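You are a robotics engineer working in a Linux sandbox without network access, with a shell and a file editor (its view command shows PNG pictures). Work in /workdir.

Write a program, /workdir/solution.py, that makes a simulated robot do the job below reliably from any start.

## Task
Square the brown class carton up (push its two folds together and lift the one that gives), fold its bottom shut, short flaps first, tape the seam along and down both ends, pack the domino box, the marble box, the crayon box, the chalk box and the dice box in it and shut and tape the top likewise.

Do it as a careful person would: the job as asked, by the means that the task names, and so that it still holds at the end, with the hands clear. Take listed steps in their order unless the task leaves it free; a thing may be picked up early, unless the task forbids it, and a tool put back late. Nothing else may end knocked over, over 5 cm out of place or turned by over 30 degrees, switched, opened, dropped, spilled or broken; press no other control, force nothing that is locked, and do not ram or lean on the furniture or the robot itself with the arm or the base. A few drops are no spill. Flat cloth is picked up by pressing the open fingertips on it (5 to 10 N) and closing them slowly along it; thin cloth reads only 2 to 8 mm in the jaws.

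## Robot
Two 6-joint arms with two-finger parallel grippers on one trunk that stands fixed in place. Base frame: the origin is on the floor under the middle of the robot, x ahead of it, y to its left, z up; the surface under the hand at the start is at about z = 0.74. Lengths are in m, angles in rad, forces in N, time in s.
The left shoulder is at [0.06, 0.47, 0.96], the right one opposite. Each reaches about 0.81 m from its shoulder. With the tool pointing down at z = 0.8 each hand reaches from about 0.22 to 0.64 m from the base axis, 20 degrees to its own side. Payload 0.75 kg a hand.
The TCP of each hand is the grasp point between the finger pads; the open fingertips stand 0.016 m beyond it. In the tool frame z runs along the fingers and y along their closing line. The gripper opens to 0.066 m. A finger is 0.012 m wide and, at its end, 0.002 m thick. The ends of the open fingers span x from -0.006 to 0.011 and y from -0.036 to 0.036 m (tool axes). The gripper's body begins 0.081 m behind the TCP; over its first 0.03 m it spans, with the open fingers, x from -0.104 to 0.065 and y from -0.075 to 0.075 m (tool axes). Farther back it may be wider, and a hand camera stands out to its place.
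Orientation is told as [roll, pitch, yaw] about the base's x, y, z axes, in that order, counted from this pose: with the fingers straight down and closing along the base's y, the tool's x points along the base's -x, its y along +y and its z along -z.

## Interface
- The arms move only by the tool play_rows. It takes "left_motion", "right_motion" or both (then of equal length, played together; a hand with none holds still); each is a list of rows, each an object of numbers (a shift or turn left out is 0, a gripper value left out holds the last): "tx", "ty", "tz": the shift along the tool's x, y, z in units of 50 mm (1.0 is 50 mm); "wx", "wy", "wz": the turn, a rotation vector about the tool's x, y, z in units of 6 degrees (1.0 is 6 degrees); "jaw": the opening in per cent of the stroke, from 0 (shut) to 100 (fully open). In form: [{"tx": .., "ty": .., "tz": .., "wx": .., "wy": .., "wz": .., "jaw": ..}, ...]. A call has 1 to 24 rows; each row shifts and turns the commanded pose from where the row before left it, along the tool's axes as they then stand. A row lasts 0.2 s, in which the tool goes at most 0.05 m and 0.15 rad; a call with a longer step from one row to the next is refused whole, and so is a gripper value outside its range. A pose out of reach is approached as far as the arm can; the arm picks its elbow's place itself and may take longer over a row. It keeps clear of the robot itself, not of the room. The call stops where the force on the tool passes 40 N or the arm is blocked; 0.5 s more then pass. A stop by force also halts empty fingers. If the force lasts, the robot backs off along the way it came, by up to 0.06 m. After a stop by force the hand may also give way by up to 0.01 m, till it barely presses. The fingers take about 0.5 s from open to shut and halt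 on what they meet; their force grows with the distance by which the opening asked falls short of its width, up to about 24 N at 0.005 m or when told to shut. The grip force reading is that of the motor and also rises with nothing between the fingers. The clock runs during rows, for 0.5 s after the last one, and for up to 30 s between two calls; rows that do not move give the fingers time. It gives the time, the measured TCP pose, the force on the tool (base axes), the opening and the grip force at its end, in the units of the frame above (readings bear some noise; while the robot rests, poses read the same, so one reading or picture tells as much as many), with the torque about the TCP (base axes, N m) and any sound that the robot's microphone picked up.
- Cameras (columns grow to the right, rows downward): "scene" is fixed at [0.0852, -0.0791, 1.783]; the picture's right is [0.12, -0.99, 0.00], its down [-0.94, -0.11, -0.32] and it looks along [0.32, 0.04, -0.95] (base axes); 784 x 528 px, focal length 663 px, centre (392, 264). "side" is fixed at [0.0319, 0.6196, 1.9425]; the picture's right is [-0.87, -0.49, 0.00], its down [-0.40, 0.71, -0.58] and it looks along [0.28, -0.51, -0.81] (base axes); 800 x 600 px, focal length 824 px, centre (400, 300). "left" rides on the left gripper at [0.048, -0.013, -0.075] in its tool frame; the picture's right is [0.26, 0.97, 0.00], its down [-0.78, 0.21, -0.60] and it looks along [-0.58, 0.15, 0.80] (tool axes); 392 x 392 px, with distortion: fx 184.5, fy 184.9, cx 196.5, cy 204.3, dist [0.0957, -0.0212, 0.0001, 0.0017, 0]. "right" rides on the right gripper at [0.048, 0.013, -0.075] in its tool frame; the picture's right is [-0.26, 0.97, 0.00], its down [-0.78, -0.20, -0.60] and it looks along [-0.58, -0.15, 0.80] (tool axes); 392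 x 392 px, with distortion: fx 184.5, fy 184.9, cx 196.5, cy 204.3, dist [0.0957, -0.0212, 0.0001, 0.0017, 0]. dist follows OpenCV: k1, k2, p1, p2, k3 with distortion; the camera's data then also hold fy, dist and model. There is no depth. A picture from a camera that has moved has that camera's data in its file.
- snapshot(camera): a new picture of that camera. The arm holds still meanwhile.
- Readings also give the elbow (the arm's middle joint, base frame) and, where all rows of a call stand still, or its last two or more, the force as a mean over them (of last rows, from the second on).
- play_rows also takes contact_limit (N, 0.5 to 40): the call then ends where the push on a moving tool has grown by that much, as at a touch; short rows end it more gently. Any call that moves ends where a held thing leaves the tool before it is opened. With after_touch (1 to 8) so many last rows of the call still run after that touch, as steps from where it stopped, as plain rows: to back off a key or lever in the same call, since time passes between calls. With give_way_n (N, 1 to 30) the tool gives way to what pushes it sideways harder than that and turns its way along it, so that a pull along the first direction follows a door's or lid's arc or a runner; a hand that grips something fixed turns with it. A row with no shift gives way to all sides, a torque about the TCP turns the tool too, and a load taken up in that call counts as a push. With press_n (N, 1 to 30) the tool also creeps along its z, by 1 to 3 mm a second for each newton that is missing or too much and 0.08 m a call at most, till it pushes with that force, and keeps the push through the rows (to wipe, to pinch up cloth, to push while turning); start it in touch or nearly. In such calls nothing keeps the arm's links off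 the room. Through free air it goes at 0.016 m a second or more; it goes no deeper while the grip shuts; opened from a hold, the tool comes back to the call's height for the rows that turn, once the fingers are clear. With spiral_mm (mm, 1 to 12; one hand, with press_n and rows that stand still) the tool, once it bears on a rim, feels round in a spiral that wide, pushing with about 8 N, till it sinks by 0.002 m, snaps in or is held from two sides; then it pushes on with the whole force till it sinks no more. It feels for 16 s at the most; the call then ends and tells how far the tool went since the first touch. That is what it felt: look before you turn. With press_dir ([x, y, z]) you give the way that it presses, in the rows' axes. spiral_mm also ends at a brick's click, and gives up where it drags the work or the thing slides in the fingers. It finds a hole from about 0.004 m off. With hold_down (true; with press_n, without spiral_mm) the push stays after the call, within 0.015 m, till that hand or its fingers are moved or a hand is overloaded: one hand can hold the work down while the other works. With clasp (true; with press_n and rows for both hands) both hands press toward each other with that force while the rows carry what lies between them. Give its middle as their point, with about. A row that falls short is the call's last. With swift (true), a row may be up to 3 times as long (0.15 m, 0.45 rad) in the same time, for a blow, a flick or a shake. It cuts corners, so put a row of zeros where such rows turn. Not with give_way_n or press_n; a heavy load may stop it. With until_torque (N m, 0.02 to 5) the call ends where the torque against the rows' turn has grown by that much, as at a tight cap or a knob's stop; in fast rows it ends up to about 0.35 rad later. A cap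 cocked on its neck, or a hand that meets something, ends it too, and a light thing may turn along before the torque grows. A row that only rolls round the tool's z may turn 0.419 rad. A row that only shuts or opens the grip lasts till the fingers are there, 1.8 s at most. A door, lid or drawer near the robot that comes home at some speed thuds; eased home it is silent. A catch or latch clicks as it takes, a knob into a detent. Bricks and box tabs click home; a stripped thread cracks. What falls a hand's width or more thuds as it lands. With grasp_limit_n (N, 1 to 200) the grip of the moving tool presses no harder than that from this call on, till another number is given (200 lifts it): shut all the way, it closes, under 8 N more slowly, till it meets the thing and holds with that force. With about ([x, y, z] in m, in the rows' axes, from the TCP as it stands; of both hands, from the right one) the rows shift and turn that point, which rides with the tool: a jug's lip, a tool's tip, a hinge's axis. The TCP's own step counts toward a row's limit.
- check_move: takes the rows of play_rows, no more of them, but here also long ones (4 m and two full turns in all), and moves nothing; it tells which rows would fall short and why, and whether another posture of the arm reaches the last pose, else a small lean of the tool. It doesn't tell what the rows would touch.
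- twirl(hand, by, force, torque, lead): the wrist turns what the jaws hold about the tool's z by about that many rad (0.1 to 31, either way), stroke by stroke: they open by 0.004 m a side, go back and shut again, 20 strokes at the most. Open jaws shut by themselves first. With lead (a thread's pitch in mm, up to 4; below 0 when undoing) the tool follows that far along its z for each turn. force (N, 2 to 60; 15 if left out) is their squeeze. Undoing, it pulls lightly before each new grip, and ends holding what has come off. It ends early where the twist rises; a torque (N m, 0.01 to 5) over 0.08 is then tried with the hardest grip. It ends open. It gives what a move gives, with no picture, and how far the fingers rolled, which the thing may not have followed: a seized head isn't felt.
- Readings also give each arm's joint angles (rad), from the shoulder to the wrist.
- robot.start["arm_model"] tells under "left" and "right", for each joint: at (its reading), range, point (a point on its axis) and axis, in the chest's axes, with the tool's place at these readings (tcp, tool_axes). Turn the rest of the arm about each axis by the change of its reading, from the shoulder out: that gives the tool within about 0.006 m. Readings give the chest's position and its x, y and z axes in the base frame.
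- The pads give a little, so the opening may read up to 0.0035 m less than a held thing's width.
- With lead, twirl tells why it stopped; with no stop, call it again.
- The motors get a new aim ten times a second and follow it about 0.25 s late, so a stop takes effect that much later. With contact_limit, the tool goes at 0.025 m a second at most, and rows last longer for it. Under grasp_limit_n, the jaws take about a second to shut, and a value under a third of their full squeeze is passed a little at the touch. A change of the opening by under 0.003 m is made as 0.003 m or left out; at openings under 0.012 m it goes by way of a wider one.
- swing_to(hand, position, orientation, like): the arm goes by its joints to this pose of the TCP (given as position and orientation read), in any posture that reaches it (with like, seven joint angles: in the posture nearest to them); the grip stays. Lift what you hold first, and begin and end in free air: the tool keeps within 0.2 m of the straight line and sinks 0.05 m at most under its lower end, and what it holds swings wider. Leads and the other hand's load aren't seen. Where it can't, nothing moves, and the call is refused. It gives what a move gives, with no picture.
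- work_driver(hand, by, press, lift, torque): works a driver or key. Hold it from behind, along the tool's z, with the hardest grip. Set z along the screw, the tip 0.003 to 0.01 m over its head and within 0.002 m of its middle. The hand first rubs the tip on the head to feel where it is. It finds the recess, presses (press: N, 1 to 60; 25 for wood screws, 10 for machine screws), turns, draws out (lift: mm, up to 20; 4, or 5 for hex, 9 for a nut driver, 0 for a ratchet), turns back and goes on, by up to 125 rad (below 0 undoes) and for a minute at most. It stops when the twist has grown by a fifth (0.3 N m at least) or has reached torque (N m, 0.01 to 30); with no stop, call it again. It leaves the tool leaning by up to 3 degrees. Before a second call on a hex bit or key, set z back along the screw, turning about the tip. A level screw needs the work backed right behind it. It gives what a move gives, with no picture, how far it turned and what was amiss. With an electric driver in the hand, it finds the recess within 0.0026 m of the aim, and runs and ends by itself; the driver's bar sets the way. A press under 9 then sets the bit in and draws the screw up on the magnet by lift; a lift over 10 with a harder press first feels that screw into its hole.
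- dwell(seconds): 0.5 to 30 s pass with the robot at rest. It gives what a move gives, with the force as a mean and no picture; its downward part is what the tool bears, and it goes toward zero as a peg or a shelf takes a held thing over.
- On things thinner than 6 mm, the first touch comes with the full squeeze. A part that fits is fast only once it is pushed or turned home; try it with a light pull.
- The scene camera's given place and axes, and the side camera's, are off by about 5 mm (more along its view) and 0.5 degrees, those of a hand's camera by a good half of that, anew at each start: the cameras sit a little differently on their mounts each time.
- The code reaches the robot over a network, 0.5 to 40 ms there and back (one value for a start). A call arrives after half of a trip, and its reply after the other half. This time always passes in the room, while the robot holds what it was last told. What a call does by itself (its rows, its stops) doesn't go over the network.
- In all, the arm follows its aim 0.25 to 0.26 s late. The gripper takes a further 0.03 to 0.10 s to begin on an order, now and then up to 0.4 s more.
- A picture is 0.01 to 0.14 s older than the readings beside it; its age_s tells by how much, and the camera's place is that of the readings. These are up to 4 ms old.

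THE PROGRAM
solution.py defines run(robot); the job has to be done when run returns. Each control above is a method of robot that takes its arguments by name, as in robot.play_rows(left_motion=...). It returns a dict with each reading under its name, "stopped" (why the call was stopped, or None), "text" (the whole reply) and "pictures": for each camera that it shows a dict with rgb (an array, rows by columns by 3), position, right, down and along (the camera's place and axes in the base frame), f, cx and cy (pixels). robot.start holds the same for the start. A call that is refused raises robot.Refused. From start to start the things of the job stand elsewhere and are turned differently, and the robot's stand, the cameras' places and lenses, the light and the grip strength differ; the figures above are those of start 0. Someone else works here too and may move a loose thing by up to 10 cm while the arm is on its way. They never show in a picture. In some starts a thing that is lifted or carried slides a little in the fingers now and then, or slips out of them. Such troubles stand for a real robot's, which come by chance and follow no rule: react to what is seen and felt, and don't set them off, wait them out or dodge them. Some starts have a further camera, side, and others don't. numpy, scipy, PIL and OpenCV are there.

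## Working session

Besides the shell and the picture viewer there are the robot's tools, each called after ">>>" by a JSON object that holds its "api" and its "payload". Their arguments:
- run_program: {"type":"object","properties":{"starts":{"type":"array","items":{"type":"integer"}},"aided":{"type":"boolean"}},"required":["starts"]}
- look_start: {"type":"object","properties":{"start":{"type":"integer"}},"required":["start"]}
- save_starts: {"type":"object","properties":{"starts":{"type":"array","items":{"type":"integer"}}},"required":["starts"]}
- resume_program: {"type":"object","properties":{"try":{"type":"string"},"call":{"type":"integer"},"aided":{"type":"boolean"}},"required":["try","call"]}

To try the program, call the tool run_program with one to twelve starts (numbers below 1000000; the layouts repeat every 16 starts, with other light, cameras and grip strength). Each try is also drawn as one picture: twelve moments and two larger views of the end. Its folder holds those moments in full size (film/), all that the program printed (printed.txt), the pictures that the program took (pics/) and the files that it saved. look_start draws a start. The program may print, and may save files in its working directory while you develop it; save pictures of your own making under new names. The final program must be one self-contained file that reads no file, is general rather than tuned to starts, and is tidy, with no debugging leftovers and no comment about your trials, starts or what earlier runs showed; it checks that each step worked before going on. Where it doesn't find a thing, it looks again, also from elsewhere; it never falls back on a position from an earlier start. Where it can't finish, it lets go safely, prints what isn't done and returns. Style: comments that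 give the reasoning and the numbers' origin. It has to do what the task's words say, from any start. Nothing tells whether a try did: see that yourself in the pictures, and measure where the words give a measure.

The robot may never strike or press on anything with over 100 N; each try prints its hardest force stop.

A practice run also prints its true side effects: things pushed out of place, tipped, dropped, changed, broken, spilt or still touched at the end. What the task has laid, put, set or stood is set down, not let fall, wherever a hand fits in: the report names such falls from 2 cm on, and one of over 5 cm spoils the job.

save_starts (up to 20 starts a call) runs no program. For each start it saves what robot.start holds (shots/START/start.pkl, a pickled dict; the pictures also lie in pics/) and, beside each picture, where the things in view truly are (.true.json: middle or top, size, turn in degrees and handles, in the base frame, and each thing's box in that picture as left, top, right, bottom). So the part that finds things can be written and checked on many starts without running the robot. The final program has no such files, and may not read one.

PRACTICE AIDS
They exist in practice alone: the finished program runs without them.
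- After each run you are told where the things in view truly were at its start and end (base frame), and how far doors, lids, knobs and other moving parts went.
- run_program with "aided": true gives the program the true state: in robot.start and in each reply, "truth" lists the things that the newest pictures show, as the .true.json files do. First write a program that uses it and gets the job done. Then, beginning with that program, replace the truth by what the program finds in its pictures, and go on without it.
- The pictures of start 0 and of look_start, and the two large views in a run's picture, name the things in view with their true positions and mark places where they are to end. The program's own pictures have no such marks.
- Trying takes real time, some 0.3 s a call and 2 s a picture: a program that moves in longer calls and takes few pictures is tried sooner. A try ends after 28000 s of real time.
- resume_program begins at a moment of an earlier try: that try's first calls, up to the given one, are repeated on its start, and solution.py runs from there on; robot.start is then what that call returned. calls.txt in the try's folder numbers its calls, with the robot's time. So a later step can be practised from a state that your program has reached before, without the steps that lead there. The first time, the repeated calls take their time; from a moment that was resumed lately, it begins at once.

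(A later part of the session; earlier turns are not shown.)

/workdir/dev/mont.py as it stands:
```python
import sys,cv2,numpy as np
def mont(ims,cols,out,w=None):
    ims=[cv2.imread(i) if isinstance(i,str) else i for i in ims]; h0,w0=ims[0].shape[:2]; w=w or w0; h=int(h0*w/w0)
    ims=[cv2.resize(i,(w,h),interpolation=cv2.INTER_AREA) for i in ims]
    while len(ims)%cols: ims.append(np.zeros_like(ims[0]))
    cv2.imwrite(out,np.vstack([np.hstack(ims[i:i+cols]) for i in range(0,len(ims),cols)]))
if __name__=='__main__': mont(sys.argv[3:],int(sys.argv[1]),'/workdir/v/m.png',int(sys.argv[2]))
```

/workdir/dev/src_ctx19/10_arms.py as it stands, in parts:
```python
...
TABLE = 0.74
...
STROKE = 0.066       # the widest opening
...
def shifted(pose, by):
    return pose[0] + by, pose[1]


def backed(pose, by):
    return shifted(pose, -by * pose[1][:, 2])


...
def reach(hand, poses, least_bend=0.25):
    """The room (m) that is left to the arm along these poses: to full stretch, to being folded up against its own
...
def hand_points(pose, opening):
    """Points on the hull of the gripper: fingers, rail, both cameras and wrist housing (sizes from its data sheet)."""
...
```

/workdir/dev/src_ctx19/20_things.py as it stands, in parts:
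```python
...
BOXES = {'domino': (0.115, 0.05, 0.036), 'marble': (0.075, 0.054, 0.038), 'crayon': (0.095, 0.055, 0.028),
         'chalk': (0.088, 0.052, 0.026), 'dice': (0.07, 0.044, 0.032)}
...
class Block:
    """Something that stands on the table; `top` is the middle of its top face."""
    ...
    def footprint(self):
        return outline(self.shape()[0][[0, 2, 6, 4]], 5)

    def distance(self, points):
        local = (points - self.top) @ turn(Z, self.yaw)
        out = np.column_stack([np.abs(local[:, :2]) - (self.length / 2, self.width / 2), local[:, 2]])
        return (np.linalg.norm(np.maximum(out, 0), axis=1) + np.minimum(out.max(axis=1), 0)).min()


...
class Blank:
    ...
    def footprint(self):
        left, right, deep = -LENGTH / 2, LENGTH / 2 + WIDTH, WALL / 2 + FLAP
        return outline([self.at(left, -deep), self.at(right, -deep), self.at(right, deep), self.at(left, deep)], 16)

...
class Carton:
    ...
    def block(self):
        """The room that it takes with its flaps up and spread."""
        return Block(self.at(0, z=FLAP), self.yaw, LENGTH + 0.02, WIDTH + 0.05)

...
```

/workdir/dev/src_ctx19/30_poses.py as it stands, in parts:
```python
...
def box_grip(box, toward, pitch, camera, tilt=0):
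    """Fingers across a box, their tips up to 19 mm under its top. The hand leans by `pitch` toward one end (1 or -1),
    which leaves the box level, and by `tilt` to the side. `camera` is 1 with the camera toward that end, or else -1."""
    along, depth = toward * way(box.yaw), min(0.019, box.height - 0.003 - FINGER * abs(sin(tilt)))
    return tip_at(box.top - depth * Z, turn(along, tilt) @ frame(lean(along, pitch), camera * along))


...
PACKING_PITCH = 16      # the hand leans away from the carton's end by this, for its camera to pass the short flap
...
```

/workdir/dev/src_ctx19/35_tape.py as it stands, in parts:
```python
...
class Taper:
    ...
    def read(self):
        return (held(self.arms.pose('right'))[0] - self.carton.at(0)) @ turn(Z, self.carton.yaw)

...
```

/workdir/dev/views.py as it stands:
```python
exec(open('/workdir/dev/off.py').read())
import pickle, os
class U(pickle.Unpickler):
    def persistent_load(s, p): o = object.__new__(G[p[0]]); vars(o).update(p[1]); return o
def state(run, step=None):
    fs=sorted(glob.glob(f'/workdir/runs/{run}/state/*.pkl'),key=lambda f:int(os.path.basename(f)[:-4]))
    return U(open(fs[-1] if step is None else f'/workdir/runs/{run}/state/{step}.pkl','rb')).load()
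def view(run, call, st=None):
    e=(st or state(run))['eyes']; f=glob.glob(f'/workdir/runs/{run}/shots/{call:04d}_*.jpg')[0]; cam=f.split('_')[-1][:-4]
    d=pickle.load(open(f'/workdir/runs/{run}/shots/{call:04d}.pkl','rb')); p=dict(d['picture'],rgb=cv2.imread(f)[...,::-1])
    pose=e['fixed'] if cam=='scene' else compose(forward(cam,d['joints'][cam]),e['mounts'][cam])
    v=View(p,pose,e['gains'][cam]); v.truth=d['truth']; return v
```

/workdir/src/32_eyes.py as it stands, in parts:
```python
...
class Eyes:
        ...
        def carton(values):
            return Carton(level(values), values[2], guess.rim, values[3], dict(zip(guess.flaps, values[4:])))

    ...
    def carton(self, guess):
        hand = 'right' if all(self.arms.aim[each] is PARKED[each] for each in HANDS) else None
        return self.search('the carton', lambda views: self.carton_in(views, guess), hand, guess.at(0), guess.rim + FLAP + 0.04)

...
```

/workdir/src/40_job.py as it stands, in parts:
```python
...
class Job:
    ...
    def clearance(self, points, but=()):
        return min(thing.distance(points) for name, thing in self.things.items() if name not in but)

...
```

```bash
cd /workdir; sed -n '/^def rows_needed/,/    def travel/p' src/10_arms.py | grep -v '^$' | cut -c1-190
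```

```text
def rows_needed(a, b, step):
    """A row turns by 4 rad for each metre of its step, and stays under the robot's limit of 0.15 rad."""
    angle = np.arccos(np.clip((np.trace(a[1].T @ b[1]) - 1) / 2, -1, 1))
    return int(max(1, np.ceil(np.linalg.norm(b[0] - a[0]) / step), np.ceil(angle / np.clip(4 * step, 0.05, 0.14))))
# ---------------------------------------------------------------- the arm's kinematics
# Link lengths and joint ranges as robot.start["arm_model"] gives them; the third of the seven joints is fixed.
SHOULDER = {'left': np.array([0.06, 0.47, 0.96]), 'right': np.array([0.06, -0.47, 0.96])}
MIRROR = {'left': -1.0, 'right': 1.0}
ELBOW = np.array([0.06, 0.0, 0.3])
UPPER_ARM, FOREARM, WRIST_TO_TCP = np.linalg.norm(ELBOW), 0.3, 0.2
ELBOW_SET = np.arctan2(ELBOW[0], ELBOW[2])
JOINT_LOW = np.array([-3.054, -1.815, 0.035, -3.054, -1.8326, -3.054])
JOINT_HIGH = np.array([3.054, 1.2217, 3.1067, 3.054, 2.199, 3.054])
TOOL_IN_WRIST = np.array([[0, 0, 1.0], [0, 1, 0], [-1, 0, 0]])
TOOL_DOWN = np.diag([-1.0, 1, -1])
def spin(axis, rad):
    c, s, i, j = np.cos(rad), np.sin(rad), (axis + 1) % 3, (axis + 2) % 3
    m = np.eye(3)
    m[i, i], m[i, j], m[j, i], m[j, j] = c, -s, s, c
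    return m
def forward(hand, q):
    s = MIRROR[hand]
    upper = spin(2, s * q[0]) @ spin(1, q[1])
    fore = upper @ spin(1, q[2] - np.pi / 2)
    axes = fore @ spin(0, s * q[3]) @ spin(1, q[4]) @ spin(0, s * q[5]) @ TOOL_IN_WRIST
    return SHOULDER[hand] + upper @ ELBOW + fore[:, 0] * FOREARM + axes[:, 2] * WRIST_TO_TCP, axes
def inverse(hand, pose, near=None):
    """The joints for a pose, whatever their ranges, or None. The wrist can take a pose in two ways: the one nearer
    to `near` is given, or else the usual one, unless the wrist is nearly straight and would be wound up twice."""
    s, d = MIRROR[hand], pose[0] - pose[1][:, 2] * WRIST_TO_TCP - SHOULDER[hand]
    far = np.linalg.norm(d)
    if not 0.05 < far < UPPER_ARM + FOREARM - 0.001:
        return None
    yaw = np.arctan2(d[1], d[0])
    pitch = np.arctan2(np.hypot(d[0], d[1]), d[2]) - ELBOW_SET - np.arccos(
        (UPPER_ARM ** 2 + far ** 2 - FOREARM ** 2) / (2 * UPPER_ARM * far))
    bend = np.pi + ELBOW_SET - np.arccos((UPPER_ARM ** 2 + FOREARM ** 2 - far ** 2) / (2 * UPPER_ARM * FOREARM))
    m = (spin(2, yaw) @ spin(1, pitch + bend - np.pi / 2)).T @ pose[1] @ TOOL_IN_WRIST.T
    both = [np.array([s * yaw, pitch, bend, s * np.arctan2(k * m[1, 0], -k * m[2, 0]),
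                      k * np.arccos(np.clip(m[0, 0], -1, 1)), s * np.arctan2(k * m[0, 1], k * m[0, 2])]) for k in (1, -1)]
    if near is None:
        return both[bool(both[0][4] < 0.8 and abs(both[0][3]) + abs(both[0][5]) > 4.4)]
    return min((near_angle(q, near, 2 * np.pi) for q in both), key=lambda q: np.abs(q - near).sum())
def reach(hand, poses, least_bend=0.25):
    """The room (m) that is left to the arm along these poses: to full stretch, to being folded up against its own
    shoulder, to the joints' ends and to a straight wrist (0.1 rad counts as 0.02 m). Below zero, it cannot do them."""
    room, q = 1.0, None
    for pose in poses:
        far = np.linalg.norm(pose[0] - pose[1][:, 2] * WRIST_TO_TCP - SHOULDER[hand])
        room = min(room, 0.602 - far, far - 0.145)
        q = inverse(hand, pose, q)
        if q is not None:
            room = min(room, 0.2 * min((q - JOINT_LOW).min(), (JOINT_HIGH - q).min(), abs(q[4]) - least_bend))
    return room
def hand_points(pose, opening):
    """Points on the hull of the gripper: fingers, rail, both cameras and wrist housing (sizes from its data sheet)."""
    w, rail = opening / 2, 0.075
    finger = [(x * back / 0.08, w + 0.002 + 0.45 * back, TIP - back) for back in (0, 0.015, 0.03, 0.045, 0.06, 0.08) for x in (-0.018, 0.018)]
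    half = finger + [(0.025, rail, -0.083), (-0.025, rail, -0.083), (0.025, rail, -0.11), (-0.025, rail, -0.11),
                     (0.062, 0.02, -0.072), (0.062, 0.02, -0.11), (-0.06, 0.022, -0.085), (-0.104, 0.022, -0.088),
                     (-0.104, 0.022, -0.125), (0.03, 0.03, -0.16), (-0.03, 0.03, -0.16), (0.03, 0.03, -0.22), (-0.03, 0.03, -0.22)]
    return pose[0] + np.vstack([half, np.multiply(half, (1, -1, 1))]) @ pose[1].T
class Arms:
    """Moves the two arms. The joints are soft, so each hand has an aim (where the tool is to be) and a bias
    (how far beyond the aim the motors are sent), which grows with what the readings show to be missing.
    All poses are true ones, in which the joints' offsets are allowed for, except for what is read and sent."""
    def __init__(self, robot):
        self.robot, self.reply, self.sounds = robot, robot.start, []
        self.sent, self.aim, self.bias = {}, {}, {}
        self.squeeze = FULL_GRIP
        self.offsets = {hand: np.zeros(6) for hand in HANDS}
        for hand in HANDS:
            self.sent[hand] = self.read_pose(hand)
            self.yield_up(hand)
    def read_pose(self, hand):
        axes = Rotation.from_euler('xyz', self.reply[hand + '_orientation']).as_matrix() @ TOOL_DOWN
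        return np.array(self.reply[hand + '_position']), axes
    def joints(self, hand):
        return np.array(self.reply[hand + '_joint angles'])[[0, 1, 3, 4, 5, 6]] + self.offsets[hand]
    def pose(self, hand):
        return forward(hand, self.joints(hand))
    def force(self, hand):
        return np.array(self.reply[hand + '_contact_force'])
    def width(self, hand):
        return self.reply[hand + '_grip_width']
    def missing(self, hand):
        return self.aim[hand][0] - self.pose(hand)[0]
    def call(self, name, **arguments):
        try:
            reply = getattr(self.robot, name)(**arguments)
        except self.robot.Refused as refusal:
            raise Snag(str(refusal)) from refusal
        if 'left_position' in reply:
            self.reply = reply
        for line in reply['text'].splitlines():
            if line.startswith('heard:'):
                self.sounds += [word.strip() for word in line[len('heard:'):].split(',')]
        return reply
    def wait(self, seconds):
        self.call('dwell', seconds=seconds)
    def yield_up(self, hand):
        """Aim at where the tool is: the next move takes the load off it."""
        self.aim[hand], self.bias[hand] = self.pose(hand), (np.zeros(3), np.eye(3))
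    def posture(self, hand, pose, near):
        """The joints for the pose with the bias on it, or with as much of the bias as the arm can reach."""
        shift, twist = self.bias[hand]
        full = pose[0] + shift, twist @ pose[1]
        for part in (1, 0.75, 0.5, 0.25, 0):
            joints = inverse(hand, between(pose, full, part), near)
            if joints is not None:
                return joints
        raise Snag(f'the {hand} arm does not reach {pose[0].round(2)}')
    def follow(self, paths, jaws=None, step=0.03, **options):
        """Take each hand through its poses (the same number for both), in straight lines of `step` a row."""
        rows, last, joints = {hand: [] for hand in paths}, dict(self.sent), {hand: self.joints(hand) for hand in paths}
        for poses in zip(*paths.values()):
            joints = {hand: self.posture(hand, pose, joints[hand]) for hand, pose in zip(paths, poses)}
            goals = {hand: forward(hand, np.clip(joints[hand] - self.offsets[hand], JOINT_LOW + 0.01, JOINT_HIGH - 0.01)) for hand in paths}
            count = max(rows_needed(last[hand], goal, step) for hand, goal in goals.items())
            for hand, goal in goals.items():
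                rows[hand] += [between(last[hand], goal, (i + 1) / count) for i in range(count)]
                last[hand] = goal
        for first in range(0, len(next(iter(rows.values()))), 24):
            self.play({hand: rows[hand][first:first + 24] for hand in paths}, jaws or {}, options)
        for hand in paths:
            self.aim[hand] = paths[hand][-1]
    def play(self, rows, jaws, options):
        motions, ends = {}, {}
        for hand, poses in rows.items():
            motion = motions[hand + '_motion'] = []
            for (p0, r0), (p1, r1) in zip([self.sent[hand]] + poses, poses):
                twist = Rotation.from_matrix(r0.T @ r1).as_rotvec(degrees=True) / 6
                motion.append(dict(zip(('tx', 'ty', 'tz', 'wx', 'wy', 'wz'), map(float, [*r0.T @ (p1 - p0) / 0.05, *twist]))))
            if hand in jaws:
                motion[0]['jaw'] = float(jaws[hand])
            ends[hand] = poses[-1]
        reply = self.call('play_rows', **motions, **options)
        self.sent.update(ends)
        short = [hand for hand in rows if hand + ' hand out of reach' in reply['text']]
        if reply['stopped'] or short:
            # The robot then counts on from where the tool is; after a stop it does so for both hands.
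            for hand in HANDS if reply['stopped'] else short:
                self.sent[hand] = self.read_pose(hand)
                self.yield_up(hand)
            raise Snag(reply['stopped'] or f'the {short[0]} arm fell short of its pose')
    def go(self, hand, pose, jaw=None, **options):
        self.follow({hand: [pose]}, None if jaw is None else {hand: jaw}, **options)
    def shift(self, hand, by, **options):
        self.go(hand, shifted(self.aim[hand], by), **options)
    def grip(self, jaws, newtons=FULL_GRIP):
        options, self.squeeze = {'grasp_limit_n': newtons} if newtons != self.squeeze else {}, newtons
        self.follow({hand: [self.aim[hand]] for hand in jaws}, jaws, **options)
    def let_go(self, jaws):
        """Take the load off first, or the hands would spring away as the fingers open; but keep what makes up for
        the arm's own sag, or they would drop onto the table."""
        for hand in jaws:
            lift = np.clip(self.bias[hand][0][2], 0, 0.012)
            self.aim[hand], self.bias[hand] = self.pose(hand), (lift * Z, np.eye(3))
        self.follow({hand: [self.aim[hand]] for hand in jaws}, step=0.01)
        try:
            self.grip(jaws)
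        except Snag:        # a jolt has stopped the call, and with it the fingers
            self.grip(jaws)
    def correct(self, hand, free=None, gain=0.8, limit=0.045):
        """Add what is missing to the bias, but not along `free`, the way in which the hand bears on something."""
        shift, twist = self.bias[hand]
        error = self.missing(hand)
        if free is not None:
            error = error - free * (free @ error)
        shift = shift + gain * error
        off = Rotation.from_matrix(self.aim[hand][1] @ self.pose(hand)[1].T).as_rotvec()
        twist = (Rotation.from_rotvec(gain * off) * Rotation.from_matrix(twist)).as_rotvec()
        self.bias[hand] = (shift * min(1, limit / (np.linalg.norm(shift) + 1e-9)),
                           Rotation.from_rotvec(twist * min(1, 0.12 / (np.linalg.norm(twist) + 1e-9))).as_matrix())
        return np.linalg.norm(error)
    def settle(self, *hands, tolerance=0.003, rounds=4, free=None, limit=0.045):
        """Creep onto the aim. Returns how far the worse hand still is from it."""
        for done in range(rounds + 1):
            before = dict(self.bias)
            error = max([self.correct(hand, free, limit=limit) for hand in hands])
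            if error < tolerance or done == rounds:
                self.bias = before
                return error
            self.follow({hand: [self.aim[hand]] for hand in hands}, step=0.01)
    def track(self, poses_at, values, pieces=1, step=0.012, free=None, limit=0.045):
        """Follow {hand: pose} = poses_at(value) through the values under load, correcting after each piece."""
        for piece in np.array_split(np.asarray(values, float), pieces):
            poses = [poses_at(value) for value in piece]
            self.follow({hand: [p[hand] for p in poses] for hand in poses[0]}, step=step)
            for hand in poses[0]:
                self.correct(hand, free, limit=limit)
    def press(self, hand, newtons, limit=0.055):
        """Send the hand on downward until it reads this force. An arm gives the more the farther out the hand is,
        about 2 mm a newton at 0.6 m from the shoulder."""
        give = 0.005 * np.sum(level(self.aim[hand][0] - SHOULDER[hand]) ** 2)
        for _ in range(7):
            lack = newtons - self.force(hand)[2]
            shift, twist = self.bias[hand]
            if self.missing(hand)[2] > 0.015:
                raise Snag(f'there is nothing under the {hand} hand to press on')
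            if lack < 1 or shift[2] <= -limit:
                return
            self.bias[hand] = shift - Z * min(np.clip(give, 0.0006, 0.0018) * lack, 0.012), twist
            self.go(hand, self.aim[hand], step=0.006)
    def touch_down(self, *hands):
        """Sink onto what is just below. Friction in the joints is steady on the way, so a rise in force is the touch."""
        self.follow({hand: [shifted(self.aim[hand], -0.006 * Z)] for hand in hands}, step=0.006)
        free = {hand: self.force(hand)[2] for hand in hands}
        for _ in range(12):
            sinking = [hand for hand in hands if self.force(hand)[2] - free[hand] < 3]
            if not sinking:
                return
            self.follow({hand: [shifted(self.aim[hand], -0.003 * Z)] for hand in sinking})
        raise Snag('nothing was felt under the hand')
    def glide(self, ways, jaws, step):
        """From one posture to another joint by joint, which keeps to the joints' ranges, never below the straight line."""
        count = int(np.ceil(max(np.abs(end - start).max() for start, end in ways.values()) / 0.11)) + 1
        paths = {hand: [] for hand in ways}
        for (hand, (start, end)), part in itertools.product(ways.items(), np.arange(1, count + 1) / count):
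            pose = forward(hand, start + (end - start) * part)
            raised = shifted(pose, Z * max(0, between(forward(hand, start), forward(hand, end), part)[0][2] - pose[0][2]))
            paths[hand].append(raised if reach(hand, [raised]) > 0 else pose)
        self.follow(paths, jaws, step)
    def swing(self, hand, joints):
        """Returns whether the robot has found a way to this posture."""
        joints = joints - self.offsets[hand]
        position, axes = forward(hand, joints)
        try:
            self.call('swing_to', hand=hand, position=position.tolist(), like=np.insert(joints, 2, 0).tolist(),
                      orientation=Rotation.from_matrix(axes @ TOOL_DOWN).as_euler('xyz').tolist())
        except Snag:
            return False
        self.sent[hand] = position, axes
        return True
    def travel(self, goals, jaws=None, step=0.045):
```

```bash
cd /workdir; grep -h 'hand over' runs/12[37]_start*/log.txt | awk '{print $4,$(NF-4),$(NF-3),$(NF-1),$NF}' | sed 's/\[//' | sort | uniq -c | sort -k2,2 -k6,6n | awk '{printf "%s ; ", $0} NR%4==0{print ""}' | sed 's/  */ /g' | head -30
cat > dev/ho.py <<'E'
exec(open('/workdir/dev/views.py').read())
import sys
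st=state(sys.argv[1],int(sys.argv[2])); j=object.__new__(Job); vars(j).update({k:v[1] for k,v in st['job'].items()}); name=sys.argv[3]; size=BOXES[name]
print(j.carton.middle,j.carton.yaw,j.carton.flaps)
out=[]
for x,y,yaw in itertools.product(np.arange(0.25,0.5,0.01),np.arange(-0.04,0.16,0.01),range(0,180,10)):
    spot=Block(np.array([x,y,TABLE+size[2]]),yaw,*size)
    foot=min(j.clearance(spot.footprint(),[name]),j.carton.block().distance(spot.footprint()))
    if foot<0.005: continue
    for t in (1,-1):
        pose=box_grip(spot,t,PACKING_PITCH,-1); r=reach('right',[backed(pose,0.06),pose,shifted(pose,0.05*Z)])
        if r<0.012: continue
        hull=np.vstack([hand_points(e,STROKE) for e in (pose,backed(pose,0.06))])
        out.append((x,y,yaw,t,foot,r,j.clearance(hull,['beyond','board',name]),j.carton.block().distance(hull)))
o=np.array(out)
for rmin in (0.012,0.02,0.025,0.03,0.04):
    s=o[o[:,5]>=rmin]; k=np.argsort(-np.minimum(np.minimum(s[:,7],s[:,4]),s[:,6]+0.009))[:3]; print(rmin); print(s[k])
E
python3 dev/ho.py 127_start51 11 chalk; grep -n -A5 'def block' src/20_things.py | cut -c1-170
```

```text
 1 chalk 0.25 0.01 60 0.008 ; 1 chalk 0.28 0.1 75 0.011 ; 2 chalk 0.28 0.13 90 0.017 ; 3 chalk 0.295 0.1 60 0.018 ; 
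 13 chalk 0.325 0.115 45 0.018 ; 1 chalk 0.28 0.13 90 0.019 ; 1 chalk 0.325 0.1 45 0.021 ; 1 crayon 0.25 0.01 60 0.007 ; 
 2 crayon 0.28 0.085 60 0.011 ; 1 crayon 0.28 0.13 90 0.016 ; 1 crayon 0.28 0.13 90 0.019 ; 4 crayon 0.295 0.115 60 0.019 ; 
 7 crayon 0.295 0.1 60 0.019 ; 1 crayon 0.325 0.1 45 0.021 ; 1 dice 0.28 0.085 75 0.012 ; 1 dice 0.28 0.1 75 0.015 ; 
 11 dice 0.295 0.115 60 0.022 ; 1 domino 0.265 0.01 90 0.008 ; 1 domino 0.28 0.07 60 0.011 ; 1 domino 0.28 0.13 90 0.018 ; 
 1 domino 0.295 0.1 60 0.019 ; 2 domino 0.295 0.13 60 0.019 ; 1 domino 0.295 0.115 60 0.020 ; 14 domino 0.295 0.115 60 0.022 ; 
 1 marble 0.28 0.01 105 0.012 ; 1 marble 0.28 0.1 75 0.015 ; 2 marble 0.28 0.01 105 0.015 ; 3 marble 0.28 0.13 90 0.017 ; 
 1 marble 0.295 0.115 60 0.020 ; 2 marble 0.325 0.1 45 0.021 ; 10 marble 0.295 0.115 60 0.022 ; [ 0.365 -0.16   0.   ] -46.625 {'left': np.float64(0.75), 'right': np.float64(-3.0), 'near': np.float64(-11.5), 'far': np.float64(-11.875)}
0.012
[[ 0.32   0.12  50.    -1.     0.072  0.012  0.02   0.02 ]
 [ 0.31   0.11  50.    -1.     0.062  0.025  0.01   0.02 ]
 [ 0.31   0.12  50.    -1.     0.062  0.016  0.01   0.027]]
0.02
[[ 0.31   0.11  50.    -1.     0.062  0.025  0.01   0.02 ]
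 [ 0.32   0.1   40.    -1.     0.065  0.027  0.007  0.016]
 [ 0.29   0.12  80.    -1.     0.057  0.025  0.007  0.013]]
0.025
[[ 0.31   0.11  50.    -1.     0.062  0.025  0.01   0.02 ]
 [ 0.32   0.1   40.    -1.     0.065  0.027  0.007  0.016]
 [ 0.29   0.12  80.    -1.     0.057  0.025  0.007  0.013]]
0.03
[[ 0.31   0.1   50.    -1.     0.062  0.035  0.01   0.012]
 [ 0.3    0.1   50.    -1.     0.052  0.038  0.     0.019]
 [ 0.3    0.09  50.    -1.     0.052  0.048  0.     0.012]]
0.04
[[ 0.3    0.09  50.    -1.     0.052  0.048  0.     0.012]
 [ 0.31   0.08  40.    -1.     0.056  0.049 -0.003  0.007]
 [ 0.31   0.09  50.    -1.     0.057  0.044  0.01   0.005]]
140:    def block(self):
141-        """The room that it takes with its flaps up and spread."""
142-        return Block(self.at(0, z=FLAP), self.yaw, LENGTH + 0.02, WIDTH + 0.05)
143-
144-    def holds(self, place):
145-        return all(np.abs((place - self.middle) @ turn(Z, self.yaw))[:2] < (LENGTH / 2, WIDTH / 2))
--
200:    def blocks(self):
201-        roller, axes = self.pose()
202-        top = Z * GUN_THICK / 2
203-        return {'gun': Block(roller + axes @ (-0.145, 0.02, 0) + top, self.yaw, 0.31, 0.05, GUN_THICK),
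204-                'reel': Block(roller + axes @ GUN_REEL + top, self.yaw, 2 * REEL_RADIUS, 2 * REEL_RADIUS, GUN_THICK)}
205-
```

```bash
cd /workdir; n=$(grep -m1 'step 11' runs/127_start62/log.txt | cut -d' ' -f1); awk -v n=$n '$1>=n' runs/127_start62/log.txt | grep -v 'box \(domino\|marble\|crayon\|dice\)' | sed 's/    ~ //; s/ q \[.*//' | cut -c1-150 | awk '/hand over/{f=1} f' | head -34 | tail -26; echo; n=$(grep -m1 'step 11' runs/127_start52/log.txt | cut -d' ' -f1); m=$(grep -m1 'step 12' runs/127_start52/log.txt | cut -d' ' -f1);  awk -v n=$n -v m=$m '$1>=n && $1<=m' runs/127_start52/log.txt | grep 'stow\|packed\|at box\|box chalk' | cut -c1-150; grep -h packed runs/127_start52/log.txt
```

```text
1051 l t=1790.0 at [0.406 0.103 0.795] miss [ 2 -1  4] rot [0 0 0] bias [-2 -4  7] F [ 0  1 -1] w 0.0661
1052 l t=1790.7 at [0.406 0.101 0.798] miss [2 1 2] rot [0 0 0] bias [ 0 -4 10] F [ 0  0 -1] w 0.0661
1053 l t=1791.8 at [0.396 0.098 0.778] miss [-2  3 -7] rot [0 0 0] bias [ 0 -4 10] F [ 1 -1  0] w 0.0661
1054 l t=1792.5 at [0.395 0.099 0.773] miss [ 0  2 -2] rot [1 0 0] bias [-2 -2  4] F [ 1 -1  1] w 0.0661
1054 at box [-0.     0.002 -0.002] [ 1.3 -0.9  1.3]
1055 l t=1794.0 at [0.395 0.099 0.773] miss [-1  1 -2] rot [1 0 0] bias [-2 -2  4] F [0 1 0] w 0.0513
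1056   !! heard: thud
1056   !! stopped in row 8 (left hand): the held thing left the tool; the commanded pose is now the measured one
1056 l t=1796.2 at [0.394 0.101 0.91 ] miss [ 0  0 11] rot [ 0 -1  0] bias [0 0 0] F [ 1 -1 -1] w 0.0000
1056 SNAG pack the chalk box stopped in row 8 (left hand): the held thing left the tool; the commanded pose is now the measured one take:2320 < get_bo
1057 == snag t=1796 None l miss [0 0 0] F [ 1 -1 -1] w 0.0000
1058 l t=1796.9 at [0.394 0.101 0.91 ] miss [1 0 0] rot [0 0 0] bias [0 0 0] F [-2  2  0] w 0.0000
1059 l t=1797.9 at [0.393 0.101 0.908] miss [1 0 2] rot [0 0 0] bias [0 0 0] F [-2  1 -1] w 0.0119
1060 l t=1799.2 at [0.405 0.101 0.967] miss [ 1  2 -2] rot [0 0 0] bias [0 0 0] F [-4  3 -1] w 0.0119
1061 l t=1800.3 at [0.403 0.099 1.039] miss [ 2  1 11] rot [-1 -1  0] bias [0 0 0] F [ 0 -1 -1] w 0.0119
1062 l t=1804.5 at [0.22  0.552 1.119] miss [ 0 -2  1] rot [2 0 0] bias [0 0 0] F [1 0 2] w 0.0661
1062 r t=1804.5 at [ 0.22  -0.621  1.118] miss [0 1 2] rot [0 0 0] bias [0 0 0] F [ 0  0 -2] w 0.0661
1063 fit C(0.364,-0.166 y-45.1 c90 L0 R-3 N-11 F-13) 0.659 0.043
1063 bench C(0.370,-0.162 y-47.0 c90 L0 R0 N0 F0) 0.025
1063 room 0.018 0.008
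1063 box chalk [0.391 0.102 9.5  ] 0.359
1063 hand over chalk (1 25 -1 0) 0.039 [0.28  0.13  0.766] 90 0.017
1064 l t=1812.8 at [0.425 0.108 0.918] miss [ 1  0 -4] rot [0 0 0] bias [0 0 0] F [-4  3 -1] w 0.0661
1065 l t=1813.9 at [0.427 0.105 0.842] miss [-1  3 -8] rot [0 0 0] bias [0 0 0] F [1 0 0] w 0.0661
1066 l t=1814.7 at [0.426 0.106 0.834] miss [ 1  2 -1] rot [0 0 0] bias [ 0  2 -6] F [0 0 0] w 0.0661
1067 box chalk [0.387 0.101 8.5  ] 0.434

716 box chalk [  0.463   0.268 124.   ] 0.405
722 box chalk [  0.461   0.263 125.5  ] 0.421
729 at box [-0.001 -0.002 -0.   ] [-1.7 -0.5  1.2]
746 box chalk [ 0.326  0.104 45.   ] 0.402
751 at box [-0.    -0.002 -0.003] [-0.6 -3.1 -0.5]
758 stow [-0.002  0.001 -0.012] [-0.4 -0.2  0.1]
759 stow [-0.     0.002  0.004] [-1.9 -2.2 -0.4]
760 stow [ 0.001  0.001 -0.001] [-2.7 -2.4 -1. ]
761 stow [-0.003 -0.001 -0.01 ] [-6.3 -3.8 16.6]
766 box chalk [  0.389  -0.237 128.   ] 0.348
766 packed [0.001 0.006 0.   ]
583 packed [0.011 0.011 0.   ]
666 packed [0.002 0.003 0.   ]
713 packed [ 0.001 -0.001  0.   ]
766 packed [0.001 0.006 0.   ]
815 packed [ 0.005  0.001 -0.028]
```

```bash
cd /workdir; awk '$1>=1067' runs/127_start62/log.txt | grep -v 'box \(domino\|marble\|crayon\|dice\)' | sed 's/    ~ //; s/ q \[.*//' | cut -c1-130 | head -32; ls runs/127_start52/shots | grep '^07[6-9].*jpg\|^08[01].*jpg' | tr '\n' ' '; python3 dev/mont.py 3 520 $(ls runs/127_start62/shots/*scene.jpg | tail -1) runs/127_start52/shots/0766_right.jpg runs/127_start52/shots/0815_right.jpg
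```

```text
1067 box chalk [0.387 0.101 8.5  ] 0.434
1068 l t=1815.7 at [0.407 0.104 0.799] miss [-1  0  0] rot [0 0 0] bias [ 0  2 -6] F [2 0 1] w 0.0661
1069 l t=1816.8 at [0.397 0.102 0.771] miss [-4  0 -1] rot [0 0 0] bias [ 0  2 -6] F [1 0 1] w 0.0661
1070 l t=1817.5 at [0.395 0.102 0.77 ] miss [-2  0  0] rot [0 0 0] bias [-4  2 -6] F [0 0 1] w 0.0661
1070 at box [-0.002  0.     0.   ] [ 0.  -0.3  0.9]
1071 l t=1819.0 at [0.394 0.101 0.77 ] miss [-1  1  1] rot [0 0 0] bias [-4  2 -6] F [-1  0  4] w 0.0513
1072 l t=1821.1 at [0.39  0.105 0.9  ] miss [ 4 -3 20] rot [-1 -2  0] bias [-4  2 -6] F [ 1  0 -3] w 0.0513
1073 l t=1824.2 at [0.281 0.138 0.908] miss [-1 -1  3] rot [0 0 1] bias [0 0 0] F [ 2 -3 -3] w 0.0513
1074 l t=1826.0 at [0.283 0.134 0.787] miss [-3  2 -5] rot [0 1 0] bias [0 0 0] F [ 0  0 -1] w 0.0513
1075 l t=1826.8 at [0.28  0.135 0.783] miss [ 0  1 -2] rot [1 0 0] bias [-2  2 -4] F [-1 -1  1] w 0.0513
1076 l t=1827.9 at [0.278 0.136 0.76 ] miss [ 2  0 -2] rot [0 0 0] bias [-2  2 -4] F [-1  3  6] w 0.0513
1077 l t=1828.7 at [0.279 0.136 0.76 ] miss [-1  1  0] rot [0 0 0] bias [0 0 0] F [-1  2  0] w 0.0513
1078 l t=1829.4 at [0.279 0.136 0.76 ] miss [-1  0  0] rot [0 0 0] bias [0 0 0] F [ 0  1 -1] w 0.0661
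1079 l t=1830.5 at [0.278 0.154 0.804] miss [0 3 2] rot [0 0 0] bias [0 0 0] F [ 1 -1 -2] w 0.0661
1080 l t=1831.9 at [0.277 0.158 0.882] miss [1 0 3] rot [0 0 0] bias [0 0 0] F [ 0  1 -1] w 0.0661
1081 l t=1837.2 at [0.219 0.55  1.115] miss [1 0 5] rot [1 0 0] bias [0 0 0] F [ 1  0 -1] w 0.0661
1083 r t=1845.0 at [0.281 0.103 1.   ] miss [-1  3 10] rot [2 0 0] bias [0 0 0] F [-1  2  0] w 0.0661
1084 r t=1846.9 at [0.282 0.101 0.82 ] miss [-2  5 10] rot [1 0 0] bias [0 0 0] F [-1 -2  0] w 0.0661
1085 r t=1847.7 at [0.282 0.104 0.824] miss [-2  2  5] rot [1 0 0] bias [-1  4  8] F [-2 -4  0] w 0.0661
1086 r t=1848.4 at [0.281 0.106 0.825] miss [-1  1  4] rot [0 0 0] bias [-3  6 12] F [1 3 0] w 0.0661
1087 box chalk [ 0.224  0.188 89.   ] 0.391
1088 r t=1850.6 at [0.28  0.111 0.992] miss [ 0 -5 18] rot [ 1 -1  0] bias [-3  6 12] F [ 1  2 -1] w 0.0661
1090 r t=1858.3 at [ 0.225 -0.623  1.12 ] miss [-5  3  0] rot [0 0 0] bias [0 0 0] F [ 1 -1  2] w 0.0661
1090 SNAG pack the chalk box there is no room to take the chalk box roomiest:620 < plan_hand_over:2264 < get_box:2360 < pack:2376
1091 == snag t=1858 None
1092 l t=1859.3 at [0.218 0.55  1.118] miss [2 0 2] rot [1 0 0] bias [0 0 0] F [0 0 0] w 0.0661
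1092 r t=1859.3 at [ 0.225 -0.622  1.12 ] miss [-5  2  0] rot [0 0 0] bias [0 0 0] F [ 1 -1  1] w 0.0661
1093 fit C(0.364,-0.166 y-45.1 c90 L0 R-3 N-11 F-13) 0.658 0.042
1093 bench C(0.370,-0.162 y-47.0 c90 L0 R0 N0 F0) 0.025
1093 room 0.018 0.008
1093 box chalk [ 0.229  0.191 89.5  ] 0.452
1093 SNAG pack the chalk box there is no room to take the chalk box roomiest:620 < plan_hand_over:2264 < get_box:2360 < pack:2376
0766_right.jpg 0769_scene.jpg 0775_left.jpg 0795_right.jpg 0815_right.jpg 0818_scene.jpg 
```

View /workdir/v/m.png

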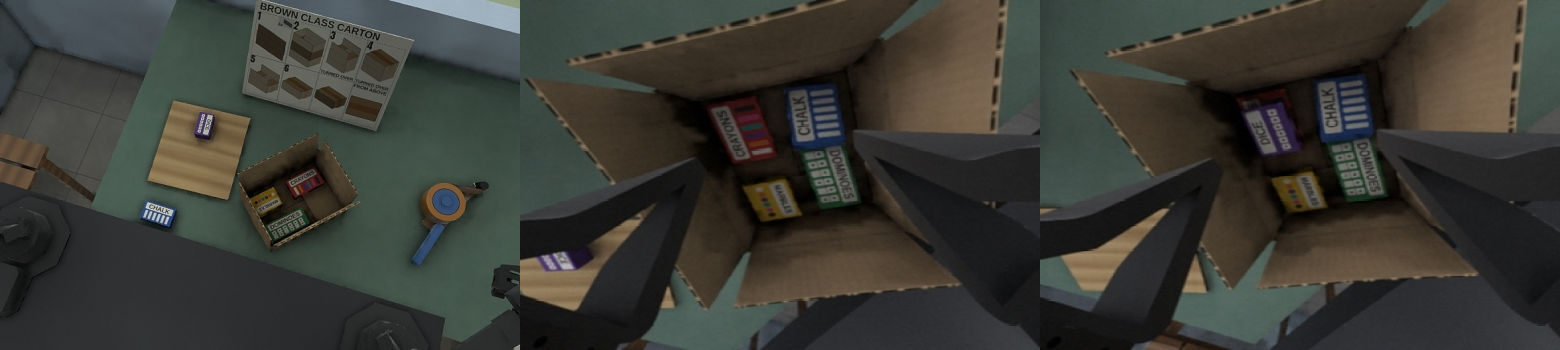

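```bash
cd /workdir; sed -n '/    def drag(self/,/# ------/p' src/40_job.py; for r in 123_start44 127_start54; do n=$(grep -m1 'SNAG.*finger has come' runs/$r/log.txt | cut -d' ' -f1); awk -v n=$n '$1>=n-5 && $1<=n' runs/$r/log.txt | sed 's/    ~ //' | cut -c1-175; done; sed -n '/def plan_drag_gun/,/def plan_topple_gun/p' src/40_job.py
```

```text
    def drag(self, start, end, jaw):
        """Press the right hand on what lies just under the first pose, and take that along to the second: the
        fingertips hold better on it than it does on the table."""
        arms = self.arms
        self.arrive({'right': start}, {'right': jaw})
        arms.touch_down('right')
        sunk = Z * (arms.pose('right')[0] - start[0])[2]
        arms.go('right', shifted(start, sunk))
        arms.press('right', 12)
        self.note('pressed', sunk, arms.force('right'))
        arms.track(lambda part: {'right': shifted(between(start, end, part), sunk)}, np.linspace(0, 1, 7)[1:], pieces=3, free=Z)
        arms.settle('right', rounds=2, free=Z)
        self.withdraw('right')
        self.park('right')

    def survey(self):
        self.park()
        self.eyes.calibrate()
        self.things.update(self.eyes.goods(self.eyes.blank()))
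        self.find_gun()

    # -------------------------------------------------------- squaring up
587 l t=1035.6 at [0.416 0.068 0.804] miss [ 1 -1 10] rot [-1  0  0] bias [ 1 -1  8] F [ 3 -3  0] w 0.0661 q [0.8 1.  0.9 0.2 1.5 0.9]
588 l t=1036.3 at [0.415 0.067 0.805] miss [2 0 9] rot [ 0 -1  0] bias [ 2 -2 16] F [ 3 -3 -2] w 0.0661 q [0.8 1.  0.9 0.2 1.5 0.9]
589 l t=1037.1 at [0.414 0.068 0.812] miss [ 3 -1  3] rot [ 0 -1  0] bias [ 4 -2 23] F [ 1  0 -2] w 0.0661 q [0.8 1.  0.9 0.2 1.5 0.9]
590 l t=1037.8 at [0.418 0.068 0.815] miss [-1 -1 -1] rot [0 0 0] bias [ 6 -3 25] F [ 1 -2 -1] w 0.0661 q [0.8 1.  0.9 0.2 1.5 0.9]
591 l t=1039.0 at [0.413 0.067 0.793] miss [-4 -2 -9] rot [0 1 0] bias [ 6 -3 25] F [ 3 -2 -2] w 0.0661 q [0.8 1.  1.  0.2 1.4 0.9]
592 l t=1039.7 at [0.412 0.066 0.793] miss [-3  0 -9] rot [1 1 0] bias [ 3 -4 18] F [1 0 1] w 0.0661 q [0.8 1.  1.  0.2 1.4 0.8]
592 at box [-0.003  0.    -0.009] [ 0.7 -0.4  0.9]
592 SNAG pack the marble box a finger has come down on the marble box take:2307 < get_box:2353 < pack:2368
504 l t=886.5 at [0.517 0.3   0.803] miss [ 4 -4  9] rot [ 0 -1  0] bias [ 0  2 11] F [ 4 -2 -1] w 0.0660 q [0.3 0.9 1.1 0.  1.5 0.1]
505 l t=887.2 at [0.517 0.298 0.807] miss [ 3 -1  6] rot [ 0 -1  0] bias [ 3 -1 18] F [ 1 -1 -2] w 0.0660 q [0.4 0.9 1.1 0.  1.5 0.1]
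506 l t=888.0 at [0.519 0.297 0.81 ] miss [ 1 -1  3] rot [0 0 0] bias [ 6 -2 23] F [ 0  0 -2] w 0.0660 q [0.4 0.8 1.1 0.  1.5 0.1]
507 l t=888.7 at [0.52  0.297 0.811] miss [0 0 1] rot [0 0 0] bias [ 7 -2 25] F [ 0  0 -1] w 0.0660 q [0.4 0.8 1.1 0.  1.5 0.1]
508 l t=889.9 at [0.517 0.298 0.793] miss [ -5   1 -12] rot [0 1 0] bias [ 7 -2 25] F [ 3 -1  0] w 0.0660 q [0.4 0.8 1.2 0.  1.4 0.1]
509 l t=890.8 at [0.516 0.299 0.791] miss [-4  0 -9] rot [0 1 0] bias [ 3 -1 16] F [0 0 1] w 0.0660 q [0.4 0.8 1.2 0.  1.4 0.1]
509 at box [-0.004  0.    -0.009] [0.2 0.2 1.4]
509 SNAG pack the domino box a finger has come down on the domino box take:2315 < get_box:2361 < pack:2376
    def plan_drag_gun(self, gun, goal):
        """From and to where the fingertips go on the reel, to get the gun to where its tail can be lifted."""
        top = level(gun.blocks()['reel'].top) + Z * (TABLE + GUN_THICK + 0.016)
        inward = unit(level(SHOULDER['right'] - top))
        start = roomiest((tip_at(top, frame(lean(inward, pitch), inward)) for pitch in (5, 20, 35, 50)),
                         lambda pose, floor: reach('right', [backed(pose, 0.05), shifted(pose, -0.03 * Z)]), 'reach the gun')
        body = np.vstack([part.footprint() for part in gun.blocks().values()])

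        def room(shift, floor):
            def rooms():
                yield min(BOUNDS['deck'].distance(body + shift), self.carton.block().distance(body + shift))
                yield reach('right', [shifted(start, shift)])
                for part in 1, 0.6:        # it lags behind the fingers
                    yield self.plan_lay_gun(replace(gun, handle=gun.handle + part * shift), goal)[0]
            return least_of(rooms(), floor)

        shifts = (far * way(bearing(inward) + off) for far in (0.08, 0.14, 0.2, 0.28) for off in (0, 30, -30, 60, -60, 100, -100, 140, -140, 180))
        return start, shifted(start, roomiest(shifts, room, 'drag the gun', 0.015, -0.03))

    def plan_topple_gun(self, gun, goal):
```

```bash
cd /workdir; ls; wc -l src/*; grep -n "^def \|^class \|    def " src/40_job.py
```

```text
dev
pics
runs
shots
solution.py
src
start0
v
    10 src/00_head.py
   376 src/10_arms.py
   215 src/20_things.py
   177 src/30_poses.py
   420 src/32_eyes.py
   213 src/35_tape.py
  1038 src/40_job.py
  2449 total
4:class Job:
5:    def __init__(self, robot):
14:    def clearance(self, points, but=()):
17:    def hand_room(self, hand, poses, opening=STROKE):
20:    def park(self, *hands):
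27:    def clear_of(hand, pose, by):
33:    def raised(hand, pose, by):
41:    def arrive(self, goals, jaws, back=0.05, tolerance=0.003):
51:    def withdraw(self, *hands, by=0.11):
56:    def unload(self, hand):
62:    def pinch(self, *hands):
68:    def drag(self, start, end, jaw):
83:    def survey(self):
90:    def stop_room(self, blank, ahead):
93:    def stop_place(self, blank):
96:    def room_to_square(self, blank, floor=-1):
97:        def rooms():
104:    def make_room(self):
121:    def slide_flat(self, goal):
126:    def see_blank(self):
131:    def opened(self):
135:    def push_folds(self, blank):
163:    def square(self):
216:    def tube_pinch(tube, tilt, bend):
225:    def room_to_hold(self, carton, floor=-1):
226:        def rooms():
232:    def plan_stand_up(self, tube, tilt, bend, carton):
251:    def stand_up(self):
258:        def room(option, floor):
259:            def rooms():
287:    def leave(self, carton, *hands):
297:    def take_hold(self, hands=HANDS):
302:    def haul(self, goal, hands=HANDS, lift=0.0, pieces=2):
306:        def poses(part):
314:    def fetch(self):
328:    def spread_and_leave(self):
336:    def room_to_shut(self, carton, floor=-1):
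337:        def rooms():
348:    def bench(self, rim):
354:    def keep_at_bench(self, needed):
371:    def shear(self, corner):
383:    def true_up(self):
403:    def fold_short_flaps(self):
408:        def poses(angle):
427:    def crease_far_flap(self):
433:        def folder(angle):
447:    def fold_far_flap(self):
459:        def pusher(angle):
475:    def see_held(self, *sides):
483:    def fold_near_flap(self):
487:        def pusher(angle):
504:    def shut(self):
516:    def straddle(self):
525:    def way_to(gun):
528:        def path(option):
537:    def grip_gun(self, newtons):
542:    def take_gun(self):
562:    def find_gun(self, views=()):
573:    def room_behind(self, gun, floor=None):
580:    def gun_rest(self):
586:    def plan_lay_gun(self, gun, goal):
594:        def arc(place, camera, sweep):
598:        def room(path, floor=None):
606:    def plan_drag_gun(self, gun, goal):
614:        def room(shift, floor):
615:            def rooms():
625:    def plan_topple_gun(self, gun, goal):
631:        def poses(option):
635:        def room(option, floor):
642:    def lay_gun(self, goal):
653:        def lay():
666:    def bring_gun(self, goal, good_enough):
674:    def ready_gun(self):
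678:    def return_gun(self):
681:    def put_gun_back(self):
693:    def tape_half(self):
722:    def seam_taped(self):
726:    def turn_round(self):
733:    def plan_clasps(self, path, edge, options):
735:        def room(clasp):
743:    def carry(self, path, clasps, give, outcome):
747:        def poses(box, squeeze):
750:        def move(box, squeeze, step):
774:    def slide(self, goal, good_enough):
778:        def strokes():
800:    def turn_over(self):
802:        def plan(start):
824:    def floor(self, place):
830:    def box_in(self, views, name, near=None):
831:        def where(place):       # the gun is as blue as the chalk box
836:    def room_to_grip(self, hand, name, box, grip, floor=-1):
838:        def rooms():
845:    def stowing_grip(self, name, box):
849:    def plan_hand_over(self, name):
855:        def room(spot, floor):
856:            def rooms():
869:    def find_box(self, name):
874:    def take(self, hand, name, grip):
912:    def set_down(self, hand, pose):
923:    def stow(self, name):
939:    def get_box(self, name):
956:    def pack(self, name):
977:    def come_away(self):
998:    def look_again(self):
1007:    def persist(self, what, step):
1022:    def steps(self):
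1023:        def sealing(side):
1033:def run(robot):
```

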